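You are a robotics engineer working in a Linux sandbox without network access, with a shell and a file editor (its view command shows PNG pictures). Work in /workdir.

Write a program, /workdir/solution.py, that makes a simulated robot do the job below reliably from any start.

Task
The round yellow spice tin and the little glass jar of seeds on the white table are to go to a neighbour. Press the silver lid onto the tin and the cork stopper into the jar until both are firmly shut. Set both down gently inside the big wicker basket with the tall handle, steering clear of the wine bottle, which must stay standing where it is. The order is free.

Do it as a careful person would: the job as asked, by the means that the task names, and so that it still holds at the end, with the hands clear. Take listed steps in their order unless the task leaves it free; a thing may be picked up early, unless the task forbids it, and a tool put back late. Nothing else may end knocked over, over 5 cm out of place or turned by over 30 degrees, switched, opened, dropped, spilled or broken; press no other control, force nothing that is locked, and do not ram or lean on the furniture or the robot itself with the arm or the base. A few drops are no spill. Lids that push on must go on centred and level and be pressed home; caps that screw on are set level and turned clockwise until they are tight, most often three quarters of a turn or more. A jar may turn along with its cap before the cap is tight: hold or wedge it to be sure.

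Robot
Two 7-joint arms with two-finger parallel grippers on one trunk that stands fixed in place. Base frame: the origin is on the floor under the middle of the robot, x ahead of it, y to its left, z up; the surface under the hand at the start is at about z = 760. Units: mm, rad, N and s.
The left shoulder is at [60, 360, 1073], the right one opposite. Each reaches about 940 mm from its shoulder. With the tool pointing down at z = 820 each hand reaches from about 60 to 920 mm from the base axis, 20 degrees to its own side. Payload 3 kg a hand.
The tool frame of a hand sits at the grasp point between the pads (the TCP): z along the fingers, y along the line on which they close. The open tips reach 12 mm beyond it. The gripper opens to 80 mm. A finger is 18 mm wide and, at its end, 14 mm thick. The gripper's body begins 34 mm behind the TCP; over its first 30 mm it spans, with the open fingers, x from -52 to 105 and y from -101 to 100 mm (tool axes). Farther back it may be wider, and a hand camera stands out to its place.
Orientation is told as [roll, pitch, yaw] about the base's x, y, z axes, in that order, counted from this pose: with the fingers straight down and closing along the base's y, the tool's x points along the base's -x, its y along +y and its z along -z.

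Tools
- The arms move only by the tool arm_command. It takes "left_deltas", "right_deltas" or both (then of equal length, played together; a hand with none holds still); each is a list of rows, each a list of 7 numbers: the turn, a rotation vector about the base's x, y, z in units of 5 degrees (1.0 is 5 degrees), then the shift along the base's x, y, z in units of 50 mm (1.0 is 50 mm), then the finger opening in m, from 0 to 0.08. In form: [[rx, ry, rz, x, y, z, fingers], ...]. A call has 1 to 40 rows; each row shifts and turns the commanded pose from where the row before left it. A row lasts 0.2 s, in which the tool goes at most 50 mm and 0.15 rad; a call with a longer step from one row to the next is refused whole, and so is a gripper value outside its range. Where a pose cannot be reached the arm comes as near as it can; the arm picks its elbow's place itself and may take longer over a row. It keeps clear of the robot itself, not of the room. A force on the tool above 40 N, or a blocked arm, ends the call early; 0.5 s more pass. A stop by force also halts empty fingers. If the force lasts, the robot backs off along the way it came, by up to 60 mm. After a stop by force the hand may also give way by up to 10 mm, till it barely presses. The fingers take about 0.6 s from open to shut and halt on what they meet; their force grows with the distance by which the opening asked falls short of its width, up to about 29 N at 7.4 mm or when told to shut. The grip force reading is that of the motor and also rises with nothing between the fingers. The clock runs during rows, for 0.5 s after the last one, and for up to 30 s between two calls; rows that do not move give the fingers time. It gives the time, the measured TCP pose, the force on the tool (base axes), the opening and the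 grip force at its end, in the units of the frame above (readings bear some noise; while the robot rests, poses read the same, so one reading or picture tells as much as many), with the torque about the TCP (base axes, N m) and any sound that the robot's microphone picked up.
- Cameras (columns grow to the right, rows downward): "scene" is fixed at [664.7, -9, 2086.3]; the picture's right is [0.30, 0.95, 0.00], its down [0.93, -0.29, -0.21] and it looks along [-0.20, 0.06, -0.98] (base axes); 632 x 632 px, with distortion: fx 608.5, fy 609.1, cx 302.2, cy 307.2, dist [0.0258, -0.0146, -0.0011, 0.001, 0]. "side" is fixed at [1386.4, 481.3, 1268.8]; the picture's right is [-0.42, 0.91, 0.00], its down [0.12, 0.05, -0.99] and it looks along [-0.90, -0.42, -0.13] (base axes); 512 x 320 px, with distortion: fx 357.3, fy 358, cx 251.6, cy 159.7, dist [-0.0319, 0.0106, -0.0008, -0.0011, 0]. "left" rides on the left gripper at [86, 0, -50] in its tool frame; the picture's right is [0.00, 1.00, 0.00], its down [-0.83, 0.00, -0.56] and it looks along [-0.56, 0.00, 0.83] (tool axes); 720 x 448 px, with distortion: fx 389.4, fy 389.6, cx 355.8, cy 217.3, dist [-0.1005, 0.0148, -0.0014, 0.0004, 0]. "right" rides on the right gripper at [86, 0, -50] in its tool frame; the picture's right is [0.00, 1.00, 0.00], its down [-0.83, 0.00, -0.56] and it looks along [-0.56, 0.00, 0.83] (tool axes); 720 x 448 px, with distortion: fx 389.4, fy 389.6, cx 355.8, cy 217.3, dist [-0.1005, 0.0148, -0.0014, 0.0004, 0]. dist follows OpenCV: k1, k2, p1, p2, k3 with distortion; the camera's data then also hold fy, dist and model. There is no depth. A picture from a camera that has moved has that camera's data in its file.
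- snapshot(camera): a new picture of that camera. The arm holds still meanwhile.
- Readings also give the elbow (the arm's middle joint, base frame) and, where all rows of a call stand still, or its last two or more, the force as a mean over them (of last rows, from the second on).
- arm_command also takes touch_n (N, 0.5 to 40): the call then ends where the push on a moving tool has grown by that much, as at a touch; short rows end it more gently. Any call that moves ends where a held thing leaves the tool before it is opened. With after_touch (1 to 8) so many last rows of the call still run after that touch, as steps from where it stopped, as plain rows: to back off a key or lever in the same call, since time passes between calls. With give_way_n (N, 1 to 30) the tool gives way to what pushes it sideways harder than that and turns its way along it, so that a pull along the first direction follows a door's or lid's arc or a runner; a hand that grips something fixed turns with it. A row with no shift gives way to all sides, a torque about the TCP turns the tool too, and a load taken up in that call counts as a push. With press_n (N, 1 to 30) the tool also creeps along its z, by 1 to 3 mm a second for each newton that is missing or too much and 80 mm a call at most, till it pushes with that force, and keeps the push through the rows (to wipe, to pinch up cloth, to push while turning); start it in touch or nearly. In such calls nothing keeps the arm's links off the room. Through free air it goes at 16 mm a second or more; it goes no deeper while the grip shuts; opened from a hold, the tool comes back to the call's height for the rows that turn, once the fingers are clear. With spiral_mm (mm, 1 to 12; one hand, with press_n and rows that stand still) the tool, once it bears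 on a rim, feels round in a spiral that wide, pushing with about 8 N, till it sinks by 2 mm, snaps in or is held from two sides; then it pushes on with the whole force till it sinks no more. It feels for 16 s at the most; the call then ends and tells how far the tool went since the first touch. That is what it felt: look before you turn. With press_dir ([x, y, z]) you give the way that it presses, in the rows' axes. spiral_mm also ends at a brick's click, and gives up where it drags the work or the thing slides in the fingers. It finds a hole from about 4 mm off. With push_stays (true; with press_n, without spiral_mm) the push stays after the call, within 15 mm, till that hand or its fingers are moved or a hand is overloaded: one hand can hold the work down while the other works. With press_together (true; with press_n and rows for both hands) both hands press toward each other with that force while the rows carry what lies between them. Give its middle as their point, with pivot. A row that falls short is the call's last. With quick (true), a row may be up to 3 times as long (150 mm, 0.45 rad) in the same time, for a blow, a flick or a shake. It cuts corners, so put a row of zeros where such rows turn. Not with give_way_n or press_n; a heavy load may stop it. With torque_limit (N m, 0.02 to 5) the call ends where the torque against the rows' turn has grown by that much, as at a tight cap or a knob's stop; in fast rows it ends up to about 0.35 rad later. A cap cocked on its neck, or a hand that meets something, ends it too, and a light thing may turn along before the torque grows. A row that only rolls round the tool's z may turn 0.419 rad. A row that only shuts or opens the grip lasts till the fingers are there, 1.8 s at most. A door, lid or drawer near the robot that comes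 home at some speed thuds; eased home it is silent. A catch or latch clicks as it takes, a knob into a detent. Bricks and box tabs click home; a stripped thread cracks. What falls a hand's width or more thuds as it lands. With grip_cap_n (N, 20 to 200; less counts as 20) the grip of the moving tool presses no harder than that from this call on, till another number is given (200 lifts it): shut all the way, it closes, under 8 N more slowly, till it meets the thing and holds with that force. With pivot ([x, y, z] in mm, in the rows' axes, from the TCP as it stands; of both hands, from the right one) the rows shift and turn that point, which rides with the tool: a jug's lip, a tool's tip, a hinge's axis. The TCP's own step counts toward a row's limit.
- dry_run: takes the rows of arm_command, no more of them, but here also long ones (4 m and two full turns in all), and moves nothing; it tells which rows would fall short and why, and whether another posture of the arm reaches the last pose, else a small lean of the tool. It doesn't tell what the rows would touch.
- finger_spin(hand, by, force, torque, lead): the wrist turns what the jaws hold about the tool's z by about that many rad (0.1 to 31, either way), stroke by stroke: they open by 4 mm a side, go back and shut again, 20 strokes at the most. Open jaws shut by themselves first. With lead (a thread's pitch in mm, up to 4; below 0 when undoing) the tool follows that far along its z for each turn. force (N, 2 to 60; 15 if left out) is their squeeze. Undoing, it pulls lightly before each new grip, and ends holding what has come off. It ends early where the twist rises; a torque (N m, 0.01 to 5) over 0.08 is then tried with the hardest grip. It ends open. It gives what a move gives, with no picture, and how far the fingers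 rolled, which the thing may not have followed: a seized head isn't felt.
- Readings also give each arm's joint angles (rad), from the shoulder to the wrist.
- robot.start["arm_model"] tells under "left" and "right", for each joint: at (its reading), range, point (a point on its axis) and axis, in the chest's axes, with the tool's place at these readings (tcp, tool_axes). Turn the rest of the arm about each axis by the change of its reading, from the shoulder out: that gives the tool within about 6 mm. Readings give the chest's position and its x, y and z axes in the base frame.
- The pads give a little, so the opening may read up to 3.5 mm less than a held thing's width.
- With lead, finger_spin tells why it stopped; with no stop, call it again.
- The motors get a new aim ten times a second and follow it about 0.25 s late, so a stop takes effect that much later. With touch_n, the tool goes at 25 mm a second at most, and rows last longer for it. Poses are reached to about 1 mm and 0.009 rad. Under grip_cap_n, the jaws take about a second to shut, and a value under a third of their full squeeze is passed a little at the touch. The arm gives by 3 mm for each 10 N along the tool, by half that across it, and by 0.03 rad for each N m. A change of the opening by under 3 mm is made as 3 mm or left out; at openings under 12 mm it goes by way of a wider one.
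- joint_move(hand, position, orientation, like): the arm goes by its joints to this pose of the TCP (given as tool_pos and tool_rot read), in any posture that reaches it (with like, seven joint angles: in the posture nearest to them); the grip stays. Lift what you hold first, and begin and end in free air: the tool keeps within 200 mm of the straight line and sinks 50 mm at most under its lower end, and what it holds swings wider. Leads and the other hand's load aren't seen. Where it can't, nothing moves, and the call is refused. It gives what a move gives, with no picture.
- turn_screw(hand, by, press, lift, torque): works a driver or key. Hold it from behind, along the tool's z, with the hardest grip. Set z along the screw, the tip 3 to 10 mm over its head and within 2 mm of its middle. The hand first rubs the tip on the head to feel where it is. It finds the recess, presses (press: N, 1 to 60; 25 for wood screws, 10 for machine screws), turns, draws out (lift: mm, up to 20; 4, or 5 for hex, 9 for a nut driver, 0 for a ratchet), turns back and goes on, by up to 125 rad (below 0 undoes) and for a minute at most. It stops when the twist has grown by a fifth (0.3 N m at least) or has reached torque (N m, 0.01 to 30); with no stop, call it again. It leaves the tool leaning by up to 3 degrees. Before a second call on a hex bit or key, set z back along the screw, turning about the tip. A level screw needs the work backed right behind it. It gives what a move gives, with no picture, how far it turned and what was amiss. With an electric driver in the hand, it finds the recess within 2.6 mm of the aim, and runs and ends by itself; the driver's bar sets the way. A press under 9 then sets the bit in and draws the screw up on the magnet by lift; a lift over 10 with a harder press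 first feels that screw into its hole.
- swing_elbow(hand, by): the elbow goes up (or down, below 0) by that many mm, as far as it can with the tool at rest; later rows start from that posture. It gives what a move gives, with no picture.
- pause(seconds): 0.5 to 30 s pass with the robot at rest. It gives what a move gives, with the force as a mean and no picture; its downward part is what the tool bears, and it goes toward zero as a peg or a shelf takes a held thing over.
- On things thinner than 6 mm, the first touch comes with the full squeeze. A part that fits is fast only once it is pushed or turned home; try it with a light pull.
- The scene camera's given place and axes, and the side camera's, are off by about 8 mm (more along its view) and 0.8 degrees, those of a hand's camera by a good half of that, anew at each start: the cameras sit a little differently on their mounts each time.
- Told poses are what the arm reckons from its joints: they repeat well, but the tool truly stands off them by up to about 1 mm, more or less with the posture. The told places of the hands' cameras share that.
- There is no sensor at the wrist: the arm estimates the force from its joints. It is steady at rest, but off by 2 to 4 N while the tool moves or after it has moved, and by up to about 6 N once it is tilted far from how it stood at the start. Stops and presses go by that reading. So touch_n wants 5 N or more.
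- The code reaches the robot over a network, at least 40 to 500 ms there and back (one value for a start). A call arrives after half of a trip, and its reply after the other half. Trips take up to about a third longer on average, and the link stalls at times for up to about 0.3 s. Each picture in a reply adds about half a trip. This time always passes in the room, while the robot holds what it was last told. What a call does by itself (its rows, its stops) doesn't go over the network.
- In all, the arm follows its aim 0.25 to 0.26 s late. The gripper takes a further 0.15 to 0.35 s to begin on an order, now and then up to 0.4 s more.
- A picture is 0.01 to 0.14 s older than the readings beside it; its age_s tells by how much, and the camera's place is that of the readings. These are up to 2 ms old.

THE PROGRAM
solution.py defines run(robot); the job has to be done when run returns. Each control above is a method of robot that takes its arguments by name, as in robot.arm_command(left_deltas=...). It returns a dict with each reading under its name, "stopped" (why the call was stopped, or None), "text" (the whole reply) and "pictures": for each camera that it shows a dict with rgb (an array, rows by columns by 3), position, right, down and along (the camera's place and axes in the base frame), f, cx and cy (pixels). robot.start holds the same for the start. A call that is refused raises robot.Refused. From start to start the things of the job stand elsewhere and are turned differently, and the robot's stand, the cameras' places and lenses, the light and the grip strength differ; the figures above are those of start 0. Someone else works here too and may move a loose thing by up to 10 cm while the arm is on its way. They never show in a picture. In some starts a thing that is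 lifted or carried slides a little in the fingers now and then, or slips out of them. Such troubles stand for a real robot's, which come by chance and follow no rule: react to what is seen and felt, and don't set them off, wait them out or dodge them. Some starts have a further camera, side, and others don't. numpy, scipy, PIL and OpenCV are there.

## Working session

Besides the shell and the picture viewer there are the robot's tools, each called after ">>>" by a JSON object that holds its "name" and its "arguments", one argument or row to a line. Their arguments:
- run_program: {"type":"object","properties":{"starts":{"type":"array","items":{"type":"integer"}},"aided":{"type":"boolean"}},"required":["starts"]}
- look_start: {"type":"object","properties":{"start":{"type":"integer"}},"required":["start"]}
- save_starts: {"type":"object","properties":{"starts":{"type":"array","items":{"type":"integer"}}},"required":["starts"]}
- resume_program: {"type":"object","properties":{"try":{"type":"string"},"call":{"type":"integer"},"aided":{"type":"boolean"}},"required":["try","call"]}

Start 0 reads:
time_s: 0.0
left_tool_pos: [408.5, 37.9, 1372.7]
left_tool_rot: [0.0, 0.0, 0.0]
left_contact_force: [0.0, 0.0, 0.0]
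left_ft_torque: [0.0, 0.0, 0.0]
left_grip_width: 79.9
left_grasp_force: 0.1
left_joint angles: [0.578, -0.138, 0.148, 1.435, 0.021, 1.843, 0.73]
left_elbow: [85.1, 328.9, 1396.9]
right_tool_pos: [442.0, -341.0, 1358.3]
right_tool_rot: [0.0, 0.0, 0.0]
right_contact_force: [0.0, 0.0, 0.0]
right_ft_torque: [0.0, 0.0, 0.0]
right_grip_width: 79.9
right_grasp_force: 0.0
right_joint angles: [0.037, -0.438, 0.009, 1.77, 0.003, 1.81, 0.045]
right_elbow: [0.9, -361.8, 1394.0]
chest position: [-0.3, 0.1, 1073.2]
chest axes: [[1.0, 0.0004, 0.0], [-0.0004, 1.0, 0.0], [0.0, 0.0, 1.0]]
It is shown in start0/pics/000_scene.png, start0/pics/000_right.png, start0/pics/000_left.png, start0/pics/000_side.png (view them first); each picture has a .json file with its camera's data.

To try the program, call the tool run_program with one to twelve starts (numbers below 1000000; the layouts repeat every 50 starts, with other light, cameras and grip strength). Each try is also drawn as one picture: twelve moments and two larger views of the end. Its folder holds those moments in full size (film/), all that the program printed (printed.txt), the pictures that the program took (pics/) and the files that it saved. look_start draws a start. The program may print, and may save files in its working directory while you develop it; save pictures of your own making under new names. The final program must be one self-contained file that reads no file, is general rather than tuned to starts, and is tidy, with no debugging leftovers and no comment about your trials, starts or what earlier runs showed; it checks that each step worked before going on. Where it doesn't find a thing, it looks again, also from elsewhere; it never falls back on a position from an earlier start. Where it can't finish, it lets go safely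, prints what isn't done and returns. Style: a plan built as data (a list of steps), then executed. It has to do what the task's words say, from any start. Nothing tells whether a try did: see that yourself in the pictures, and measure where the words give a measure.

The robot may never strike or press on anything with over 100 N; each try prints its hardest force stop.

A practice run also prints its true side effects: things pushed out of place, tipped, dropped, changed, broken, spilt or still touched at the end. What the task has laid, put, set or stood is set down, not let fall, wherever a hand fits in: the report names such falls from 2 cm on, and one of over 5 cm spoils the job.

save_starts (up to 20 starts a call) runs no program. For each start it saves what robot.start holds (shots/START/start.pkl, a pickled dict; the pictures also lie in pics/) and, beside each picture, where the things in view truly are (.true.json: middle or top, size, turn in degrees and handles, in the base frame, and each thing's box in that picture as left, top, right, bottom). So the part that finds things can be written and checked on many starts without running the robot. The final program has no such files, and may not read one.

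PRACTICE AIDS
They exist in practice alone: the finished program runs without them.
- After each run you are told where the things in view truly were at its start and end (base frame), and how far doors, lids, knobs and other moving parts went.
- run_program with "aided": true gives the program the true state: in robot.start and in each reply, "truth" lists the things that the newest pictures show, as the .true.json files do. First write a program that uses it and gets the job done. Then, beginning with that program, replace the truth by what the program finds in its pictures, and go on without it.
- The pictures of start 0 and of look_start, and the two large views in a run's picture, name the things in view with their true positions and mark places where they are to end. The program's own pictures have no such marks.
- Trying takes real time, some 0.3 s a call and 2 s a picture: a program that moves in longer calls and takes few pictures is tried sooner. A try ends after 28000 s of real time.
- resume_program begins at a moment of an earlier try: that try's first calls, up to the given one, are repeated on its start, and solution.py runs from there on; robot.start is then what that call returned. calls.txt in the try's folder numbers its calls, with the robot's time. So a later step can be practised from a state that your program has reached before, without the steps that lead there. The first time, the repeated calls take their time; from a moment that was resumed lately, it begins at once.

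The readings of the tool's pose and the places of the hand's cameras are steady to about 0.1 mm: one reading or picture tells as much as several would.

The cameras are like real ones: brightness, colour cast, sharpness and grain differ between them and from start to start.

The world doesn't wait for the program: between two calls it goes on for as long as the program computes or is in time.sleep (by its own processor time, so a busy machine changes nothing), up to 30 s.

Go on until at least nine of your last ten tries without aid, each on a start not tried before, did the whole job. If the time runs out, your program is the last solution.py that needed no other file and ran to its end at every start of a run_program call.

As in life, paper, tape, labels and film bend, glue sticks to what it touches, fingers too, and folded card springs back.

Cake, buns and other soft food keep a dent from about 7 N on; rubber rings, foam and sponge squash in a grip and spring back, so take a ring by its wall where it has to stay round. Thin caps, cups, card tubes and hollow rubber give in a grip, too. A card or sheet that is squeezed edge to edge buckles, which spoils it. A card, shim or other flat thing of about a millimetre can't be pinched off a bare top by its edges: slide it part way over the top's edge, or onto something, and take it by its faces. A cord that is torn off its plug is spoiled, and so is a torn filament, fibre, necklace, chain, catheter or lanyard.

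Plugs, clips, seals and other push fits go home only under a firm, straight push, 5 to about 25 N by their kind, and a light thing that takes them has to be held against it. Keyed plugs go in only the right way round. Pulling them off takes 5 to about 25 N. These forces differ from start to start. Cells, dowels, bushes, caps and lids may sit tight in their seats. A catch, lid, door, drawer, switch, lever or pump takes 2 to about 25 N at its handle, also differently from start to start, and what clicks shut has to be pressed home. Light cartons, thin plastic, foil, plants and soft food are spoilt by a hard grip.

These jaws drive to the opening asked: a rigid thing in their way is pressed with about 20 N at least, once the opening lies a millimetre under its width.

```bash
cd /workdir; ls -laR . | head -50; cat start0/pics/*.json; nproc; free -g; python3 -V; python3 -c "import cv2, scipy, numpy; print(cv2.__version__, scipy.__version__, numpy.__version__)"; pip list 2>/dev/null
```

```text
.:
total 16
drwxr-xr-x  4 agent agent 4096 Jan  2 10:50 .
drwxr-xr-x 22 root  root  4096 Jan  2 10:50 ..
drwxr-xr-x  2 agent agent 4096 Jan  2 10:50 pics
drwxr-xr-x  3 agent agent 4096 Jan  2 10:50 start0

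./pics:
total 8
drwxr-xr-x 2 agent agent 4096 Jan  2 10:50 .
drwxr-xr-x 4 agent agent 4096 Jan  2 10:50 ..

./start0:
total 12
drwxr-xr-x 3 agent agent 4096 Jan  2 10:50 .
drwxr-xr-x 4 agent agent 4096 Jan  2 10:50 ..
drwxr-xr-x 2 agent agent 4096 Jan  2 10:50 pics

./start0/pics:
total 1728
drwxr-xr-x 2 agent agent   4096 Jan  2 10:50 .
drwxr-xr-x 3 agent agent   4096 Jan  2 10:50 ..
-rw-r--r-- 1 agent agent    272 Jan  1  1970 000_left.json
-rw-r--r-- 1 agent agent 456997 Jan  1  1970 000_left.png
-rw-r--r-- 1 agent agent    274 Jan  1  1970 000_right.json
-rw-r--r-- 1 agent agent 422241 Jan  1  1970 000_right.png
-rw-r--r-- 1 agent agent    270 Jan  1  1970 000_scene.json
-rw-r--r-- 1 agent agent 561856 Jan  1  1970 000_scene.png
-rw-r--r-- 1 agent agent    275 Jan  1  1970 000_side.json
-rw-r--r-- 1 agent agent 293111 Jan  1  1970 000_side.png
{"position": [323.0, 38.5, 1423.1], "right": [-0.0015, 1.0, -0.0003], "down": [0.8269, 0.0013, 0.5625], "along": [0.5625, 0.0006, -0.8269], "f": 389.4, "cx": 355.8, "cy": 217.3, "fy": 389.6, "dist": [-0.1005, 0.0148, -0.0014, 0.0004, 0], "model": "radial", "age_s": 0.049}{"position": [356.2, -341.5, 1408.8], "right": [-0.0017, 1.0, -0.0003], "down": [0.8268, 0.0016, 0.5624], "along": [0.5624, 0.0007, -0.8268], "f": 389.4, "cx": 355.8, "cy": 217.3, "fy": 389.6, "dist": [-0.1005, 0.0148, -0.0014, 0.0004, 0], "model": "radial", "age_s": 0.051}{"position": [664.7, -9.0, 2086.3], "right": [0.2974, 0.9548, 0.0], "down": [0.9335, -0.2908, -0.21], "along": [-0.2005, 0.0624, -0.9777], "f": 608.5, "cx": 302.2, "cy": 307.2, "fy": 609.1, "dist": [0.0258, -0.0146, -0.0011, 0.001, 0], "model": "radial", "age_s": 0.087}{"position": [1386.4, 481.3, 1268.8], "right": [-0.4235, 0.9059, 0.0], "down": [0.1161, 0.0543, -0.9917], "along": [-0.8984,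 -0.42, -0.1282], "f": 357.3, "cx": 251.6, "cy": 159.7, "fy": 358.0, "dist": [-0.0319, 0.0106, -0.0008, -0.0011, 0], "model": "radial", "age_s": 0.037}2
               total        used        free      shared  buff/cache   available
Mem:               3           0           3           0           0           3
Swap:              0           0           0
Python 3.13.15
4.12.0 1.16.1 2.3.5
```

View /workdir/start0/pics/000_scene.png

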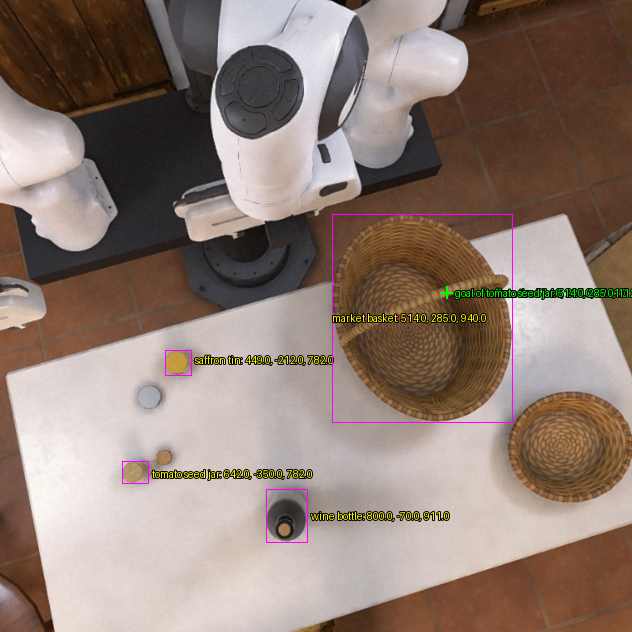

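View /workdir/start0/pics/000_right.png

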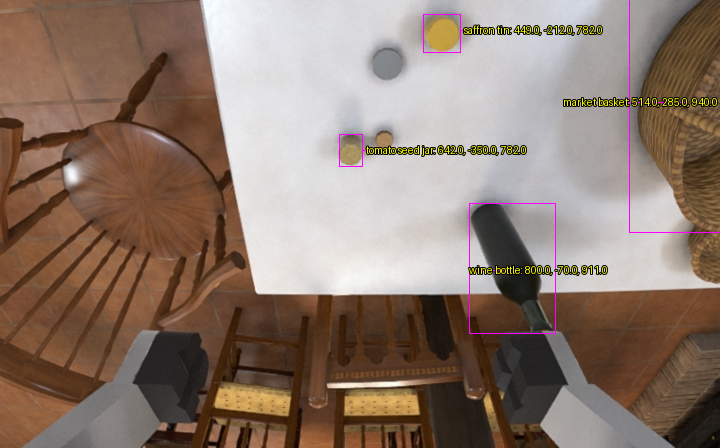

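View /workdir/start0/pics/000_left.png

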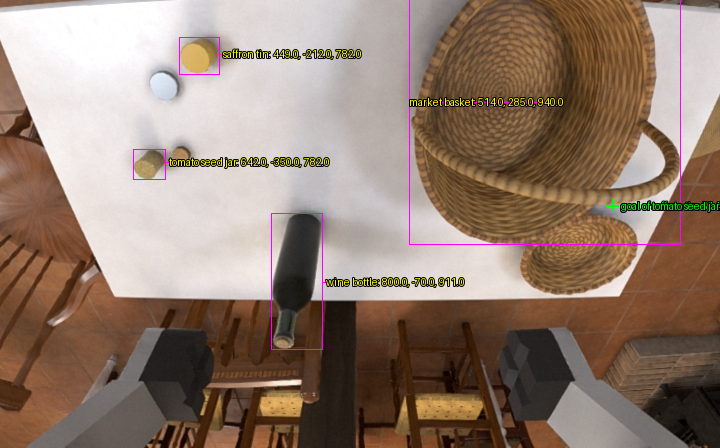

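View /workdir/start0/pics/000_side.png

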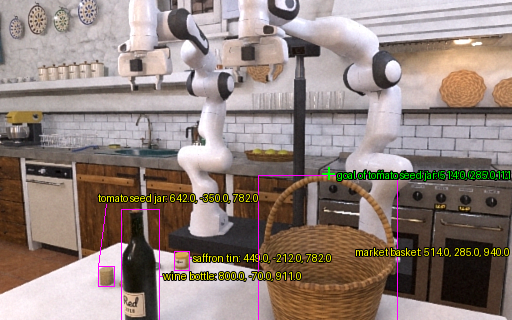

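>>> {"name": "save_starts", "arguments": {
  "starts": [0,1,2,3,4,5,6,7,8,9,10,11,12,13,14,15,16,17,18,19]
}}

```text
shots/0: start.pkl, pics/000_scene.true.json, pics/000_right.true.json, pics/000_left.true.json, pics/000_side.true.json
shots/1: start.pkl, pics/000_scene.true.json, pics/000_right.true.json, pics/000_left.true.json, pics/000_side.true.json
shots/2: start.pkl, pics/000_scene.true.json, pics/000_right.true.json, pics/000_left.true.json, pics/000_side.true.json
shots/3: start.pkl, pics/000_scene.true.json, pics/000_right.true.json, pics/000_left.true.json, pics/000_side.true.json
shots/4: start.pkl, pics/000_scene.true.json, pics/000_right.true.json, pics/000_left.true.json, pics/000_side.true.json
shots/5: start.pkl, pics/000_scene.true.json, pics/000_right.true.json, pics/000_left.true.json, pics/000_side.true.json
shots/6: start.pkl, pics/000_scene.true.json, pics/000_right.true.json, pics/000_left.true.json, pics/000_side.true.json
shots/7: start.pkl, pics/000_scene.true.json, pics/000_right.true.json, pics/000_left.true.json, pics/000_side.true.json
shots/8: start.pkl, pics/000_scene.true.json, pics/000_right.true.json, pics/000_left.true.json, pics/000_side.true.json
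shots/9: start.pkl, pics/000_scene.true.json, pics/000_right.true.json, pics/000_left.true.json, pics/000_side.true.json
shots/10: start.pkl, pics/000_scene.true.json, pics/000_right.true.json, pics/000_left.true.json, pics/000_side.true.json
shots/11: start.pkl, pics/000_scene.true.json, pics/000_right.true.json, pics/000_left.true.json, pics/000_side.true.json
shots/12: start.pkl, pics/000_scene.true.json, pics/000_right.true.json, pics/000_left.true.json, pics/000_side.true.json
shots/13: start.pkl, pics/000_scene.true.json, pics/000_right.true.json, pics/000_left.true.json, pics/000_side.true.json
shots/14: start.pkl, pics/000_scene.true.json, pics/000_right.true.json, pics/000_left.true.json, pics/000_side.true.json
shots/15: start.pkl, pics/000_scene.true.json, pics/000_right.true.json, pics/000_left.true.json, pics/000_side.true.json
shots/16: start.pkl, pics/000_scene.true.json, pics/000_right.true.json, pics/000_left.true.json, pics/000_side.true.json
shots/17: start.pkl, pics/000_scene.true.json, pics/000_right.true.json, pics/000_left.true.json, pics/000_side.true.json
shots/18: start.pkl, pics/000_scene.true.json, pics/000_right.true.json, pics/000_left.true.json, pics/000_side.true.json
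shots/19: start.pkl, pics/000_scene.true.json, pics/000_right.true.json, pics/000_left.true.json, pics/000_side.true.json
```

```bash
cd /workdir; ls shots/0 shots/0/pics; cat shots/0/pics/*.true.json; python3 -c "
import pickle
d=pickle.load(open('shots/0/start.pkl','rb'))
for k,v in d.items():
    if k=='pictures':
        for c,p in v.items(): print(c,{a:(b.shape if a=='rgb' else b) for a,b in p.items()})
    else: print(k,repr(v))
"
```

```text
shots/0:
pics
start.pkl

shots/0/pics:
000_left.json
000_left.png
000_left.true.json
000_right.json
000_right.png
000_right.true.json
000_scene.json
000_scene.png
000_scene.true.json
000_side.json
000_side.png
000_side.true.json
{"time_s": 0.0, "things": [{"name": "saffron tin", "centre": [449.0, -212.0, 782.0], "size": [48.0, 48.0, 44.0], "yaw": 99.0, "tilt": 0, "foot_top_z": [760.0, 804.0], "box": [179, 37, 219, 74]}, {"name": "market basket", "centre": [514.0, 285.0, 940.0], "size": [400.0, 338.0, 360.0], "yaw": -177.0, "tilt": 0, "foot_top_z": [760.0, 1120.0], "handles": [[514.0, 285.0, 1110.0]], "box": [409, -38, 680, 244]}, {"name": "tomato seed jar", "centre": [642.0, -350.0, 782.0], "size": [42.0, 42.0, 45.0], "yaw": 14.0, "tilt": 0, "foot_top_z": [760.0, 805.0], "box": [133, 149, 165, 179]}, {"name": "wine bottle", "centre": [800.0, -70.0, 911.0], "size": [74.0, 74.0, 302.0], "yaw": 90.0, "tilt": 0, "foot_top_z": [760.0, 1062.0], "box": [271, 213, 322, 349]}]}{"time_s": 0.0, "things": [{"name": "saffron tin", "centre": [449.0, -212.0, 782.0], "size": [48.0, 48.0, 44.0], "yaw": 99.0, "tilt": 0, "foot_top_z": [760.0, 804.0], "box": [423, 14, 460, 52]}, {"name": "market basket", "centre": [514.0, 285.0, 940.0], "size": [400.0, 338.0, 360.0], "yaw": -177.0, "tilt": 0, "foot_top_z": [760.0, 1120.0], "handles": [[514.0, 285.0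, 1110.0]], "box": [629, -24, 741, 232]}, {"name": "tomato seed jar", "centre": [642.0, -350.0, 782.0], "size": [42.0, 42.0, 45.0], "yaw": 14.0, "tilt": 0, "foot_top_z": [760.0, 805.0], "box": [339, 134, 362, 166]}, {"name": "wine bottle", "centre": [800.0, -70.0, 911.0], "size": [74.0, 74.0, 302.0], "yaw": 90.0, "tilt": 0, "foot_top_z": [760.0, 1062.0], "box": [469, 203, 555, 333]}]}{"time_s": 0.0, "things": [{"name": "saffron tin", "centre": [449.0, -212.0, 782.0], "size": [48.0, 48.0, 44.0], "yaw": 99.0, "tilt": 0, "foot_top_z": [760.0, 804.0], "box": [165, 350, 191, 375]}, {"name": "market basket", "centre": [514.0, 285.0, 940.0], "size": [400.0, 338.0, 360.0], "yaw": -177.0, "tilt": 0, "foot_top_z": [760.0, 1120.0], "handles": [[514.0, 285.0, 1110.0]], "box": [332, 214, 512, 422]}, {"name": "tomato seed jar", "centre": [642.0, -350.0, 782.0], "size": [42.0, 42.0, 45.0], "yaw": 14.0, "tilt": 0, "foot_top_z": [760.0, 805.0], "box": [122, 461, 148, 483]}, {"name": "wine bottle", "centre": [800.0, -70.0, 911.0], "size": [74.0, 74.0, 302.0], "yaw": 90.0, "tilt": 0, "foot_top_z": [760.0, 1062.0], "box": [266, 489, 307, 542]}]}{"time_s": 0.0, "things": [{"name": "saffron tin", "centre": [449.0, -212.0, 782.0], "size": [48.0, 48.0, 44.0], "yaw": 99.0, "tilt": 0, "foot_top_z": [760.0, 804.0], "box": [174, 251, 189, 270]}, {"name": "market basket", "centre": [514.0, 285.0, 940.0], "size": [400.0, 338.0, 360.0], "yaw": -177.0, "tilt": 0, "foot_top_z": [760.0, 1120.0], "handles": [[514.0, 285.0, 1110.0]], "box": [258, 175, 397, 326]}, {"name": "tomato seed jar", "centre": [642.0, -350.0, 782.0], "size": [42.0, 42.0, 45.0], "yaw": 14.0, "tilt": 0, "foot_top_z": [760.0, 805.0], "box": [98, 266, 114, 286]}, {"name": "wine bottle", "centre": [800.0, -70.0, 911.0], "size": [74.0, 74.0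, 302.0], "yaw": 90.0, "tilt": 0, "foot_top_z": [760.0, 1062.0], "box": [121, 209, 159, 325]}]}stopped None
text 'time_s: 0.0\nleft_tool_pos: [408.5, 37.9, 1372.7]\nleft_tool_rot: [0.0, 0.0, 0.0]\nleft_contact_force: [0.0, 0.0, 0.0]\nleft_ft_torque: [0.0, 0.0, 0.0]\nleft_grip_width: 79.9\nleft_grasp_force: 0.1\nleft_joint angles: [0.578, -0.138, 0.148, 1.435, 0.021, 1.843, 0.73]\nleft_elbow: [85.1, 328.9, 1396.9]\nright_tool_pos: [442.0, -341.0, 1358.3]\nright_tool_rot: [0.0, 0.0, 0.0]\nright_contact_force: [0.0, 0.0, 0.0]\nright_ft_torque: [0.0, 0.0, 0.0]\nright_grip_width: 79.9\nright_grasp_force: 0.0\nright_joint angles: [0.037, -0.438, 0.009, 1.77, 0.003, 1.81, 0.045]\nright_elbow: [0.9, -361.8, 1394.0]\nchest position: [-0.3, 0.1, 1073.2]\nchest axes: [[1.0, 0.0004, 0.0], [-0.0004, 1.0, 0.0], [0.0, 0.0, 1.0]]'
time_s 0.0
left_tool_pos [408.5, 37.9, 1372.7]
left_tool_rot [0.0, 0.0, 0.0]
left_contact_force [0.0, 0.0, 0.0]
left_ft_torque [0.0, 0.0, 0.0]
left_grip_width 79.9
left_grasp_force 0.1
left_joint angles [0.578, -0.138, 0.148, 1.435, 0.021, 1.843, 0.73]
left_elbow [85.1, 328.9, 1396.9]
right_tool_pos [442.0, -341.0, 1358.3]
right_tool_rot [0.0, 0.0, 0.0]
right_contact_force [0.0, 0.0, 0.0]
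right_ft_torque [0.0, 0.0, 0.0]
right_grip_width 79.9
right_grasp_force 0.0
right_joint angles [0.037, -0.438, 0.009, 1.77, 0.003, 1.81, 0.045]
right_elbow [0.9, -361.8, 1394.0]
chest position [-0.3, 0.1, 1073.2]
chest axes [[1.0, 0.0004, 0.0], [-0.0004, 1.0, 0.0], [0.0, 0.0, 1.0]]
scene {'position': array([ 664.7,   -9. , 2086.3]), 'right': array([0.2974, 0.9548, 0.    ]), 'down': array([ 0.9335, -0.2908, -0.21  ]), 'along': array([-0.2005,  0.0624, -0.9777]), 'f': 608.5, 'cx': 302.2, 'cy': 307.2, 'fy': 609.1, 'dist': array([ 0.0258, -0.0146, -0.0011,  0.001 ,  0.    ]), 'model': 'radial', 'age_s': 0.087, 'rgb': (632, 632, 3)}
right {'position': array([ 356.2, -341.5, 1408.8]), 'right': array([-1.7e-03,  1.0e+00, -3.0e-04]), 'down': array([0.8268, 0.0016, 0.5624]), 'along': array([ 5.624e-01,  7.000e-04, -8.268e-01]), 'f': 389.4, 'cx': 355.8, 'cy': 217.3, 'fy': 389.6, 'dist': array([-0.1005,  0.0148, -0.0014,  0.0004,  0.    ]), 'model': 'radial', 'age_s': 0.051, 'rgb': (448, 720, 3)}
left {'position': array([ 323. ,   38.5, 1423.1]), 'right': array([-1.5e-03,  1.0e+00, -3.0e-04]), 'down': array([0.8269, 0.0013, 0.5625]), 'along': array([ 5.625e-01,  6.000e-04, -8.269e-01]), 'f': 389.4, 'cx': 355.8, 'cy': 217.3, 'fy': 389.6, 'dist': array([-0.1005,  0.0148, -0.0014,  0.0004,  0.    ]), 'model': 'radial', 'age_s': 0.049, 'rgb': (448, 720, 3)}
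side {'position': array([1386.4,  481.3, 1268.8]), 'right': array([-0.4235,  0.9059,  0.    ]), 'down': array([ 0.1161,  0.0543, -0.9917]), 'along': array([-0.8984, -0.42  , -0.1282]), 'f': 357.3, 'cx': 251.6, 'cy': 159.7, 'fy': 358.0, 'dist': array([-0.0319,  0.0106, -0.0008, -0.0011,  0.    ]), 'model': 'radial', 'age_s': 0.037, 'rgb': (320, 512, 3)}
arm_model {'left': {'at': [0.57735, -0.13771, 0.14748, 1.43501, 0.02112, 1.84254, 0.72937], 'range': [[-2.86234, 2.86234], [-1.72788, 1.72788], [-2.86234, 2.86234], [0.10472, 3.03687], [-2.86234, 2.86234], [-0.57596, 3.12414], [-3.64774, 2.07694]], 'point': [[60.0, 360.0, 0.0], [60.0, 360.0, 0.0], [23.7, 383.7, 313.0], [84.8, 329.4, 324.2], [342.9, 96.4, 506.8], [342.9, 96.4, 506.8], [408.6, 37.8, 399.8]], 'axis': [[0.0, 0.0, -1.0], [0.5458, 0.8379, 0.0], [0.115, -0.0749, -0.9905], [0.6619, 0.7493, 0.0202], [-0.7183, 0.6418, -0.2686], [0.6663, 0.7457, -0.0001], [-0.0001, 0.0003, 1.0]], 'slides': [False, False, False, False, False, False, False], 'tcp': [408.6, 37.7, 299.8], 'tool_axes': [[-1.0, -0.0002, -0.0001], [-0.0002, 1.0, -0.0003], [0.0001, -0.0003, -1.0]]}, 'right': {'at': [0.03735, -0.43773, 0.0082, 1.76889, 0.00332, 1.8106, 0.0452], 'range': [[-2.86234, 2.86234], [-1.72788, 1.72788], [-2.86234, 2.86234], [0.10472, 3.03687], [-2.86234, 2.86234], [-0.57596, 3.12414], [-3.64774, 2.07694]], 'point': [[60.0, -360.0, 0.0], [60.0, -360.0, 0.0], [-73.8, -365.0, 286.2], [0.8, -361.5, 321.2], [353.9, -345.1, 492.4], [353.9, -345.1, 492.4], [441.8, -341.1, 385.4]], 'axis': [[0.0, 0.0, 1.0], [-0.0373, 0.9993, 0.0], [-0.4235, -0.0158, 0.9058], [-0.0448, 0.999, -0.0035], [0.9705, 0.0443, 0.2372], [-0.0456, 0.999, -0.0002], [-0.0004, -0.0002, -1.0]], 'slides': [False, False, False, False, False, False, False], 'tcp': [441.7, -341.1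, 285.4], 'tool_axes': [[-1.0, -0.0004, 0.0004], [-0.0005, 1.0, -0.0002], [-0.0004, -0.0002, -1.0]]}}
```

>>> {"name": "save_starts", "arguments": {
  "starts": [20,21,22,23,24,25,26,27,28,29,30,31,32,33,34,35,36,37,38,39]
}}

```text
shots/20: start.pkl, pics/000_scene.true.json, pics/000_right.true.json, pics/000_left.true.json, pics/000_side.true.json
shots/21: start.pkl, pics/000_scene.true.json, pics/000_right.true.json, pics/000_left.true.json, pics/000_side.true.json
shots/22: start.pkl, pics/000_scene.true.json, pics/000_right.true.json, pics/000_left.true.json, pics/000_side.true.json
shots/23: start.pkl, pics/000_scene.true.json, pics/000_right.true.json, pics/000_left.true.json, pics/000_side.true.json
shots/24: start.pkl, pics/000_scene.true.json, pics/000_right.true.json, pics/000_left.true.json, pics/000_side.true.json
shots/25: start.pkl, pics/000_scene.true.json, pics/000_right.true.json, pics/000_left.true.json, pics/000_side.true.json
shots/26: start.pkl, pics/000_scene.true.json, pics/000_right.true.json, pics/000_left.true.json, pics/000_side.true.json
shots/27: start.pkl, pics/000_scene.true.json, pics/000_right.true.json, pics/000_left.true.json, pics/000_side.true.json
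shots/28: start.pkl, pics/000_scene.true.json, pics/000_right.true.json, pics/000_left.true.json, pics/000_side.true.json
shots/29: start.pkl, pics/000_scene.true.json, pics/000_right.true.json, pics/000_left.true.json, pics/000_side.true.json
shots/30: start.pkl, pics/000_scene.true.json, pics/000_right.true.json, pics/000_left.true.json, pics/000_side.true.json
shots/31: start.pkl, pics/000_scene.true.json, pics/000_right.true.json, pics/000_left.true.json, pics/000_side.true.json
shots/32: start.pkl, pics/000_scene.true.json, pics/000_right.true.json, pics/000_left.true.json, pics/000_side.true.json
shots/33: start.pkl, pics/000_scene.true.json, pics/000_right.true.json, pics/000_left.true.json, pics/000_side.true.json
shots/34: start.pkl, pics/000_scene.true.json, pics/000_right.true.json, pics/000_left.true.json, pics/000_side.true.json
shots/35: start.pkl, pics/000_scene.true.json, pics/000_right.true.json, pics/000_left.true.json, pics/000_side.true.json
shots/36: start.pkl, pics/000_scene.true.json, pics/000_right.true.json, pics/000_left.true.json, pics/000_side.true.json
shots/37: start.pkl, pics/000_scene.true.json, pics/000_right.true.json, pics/000_left.true.json, pics/000_side.true.json
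shots/38: start.pkl, pics/000_scene.true.json, pics/000_right.true.json, pics/000_left.true.json, pics/000_side.true.json
shots/39: start.pkl, pics/000_scene.true.json, pics/000_right.true.json, pics/000_left.true.json, pics/000_side.true.json
```

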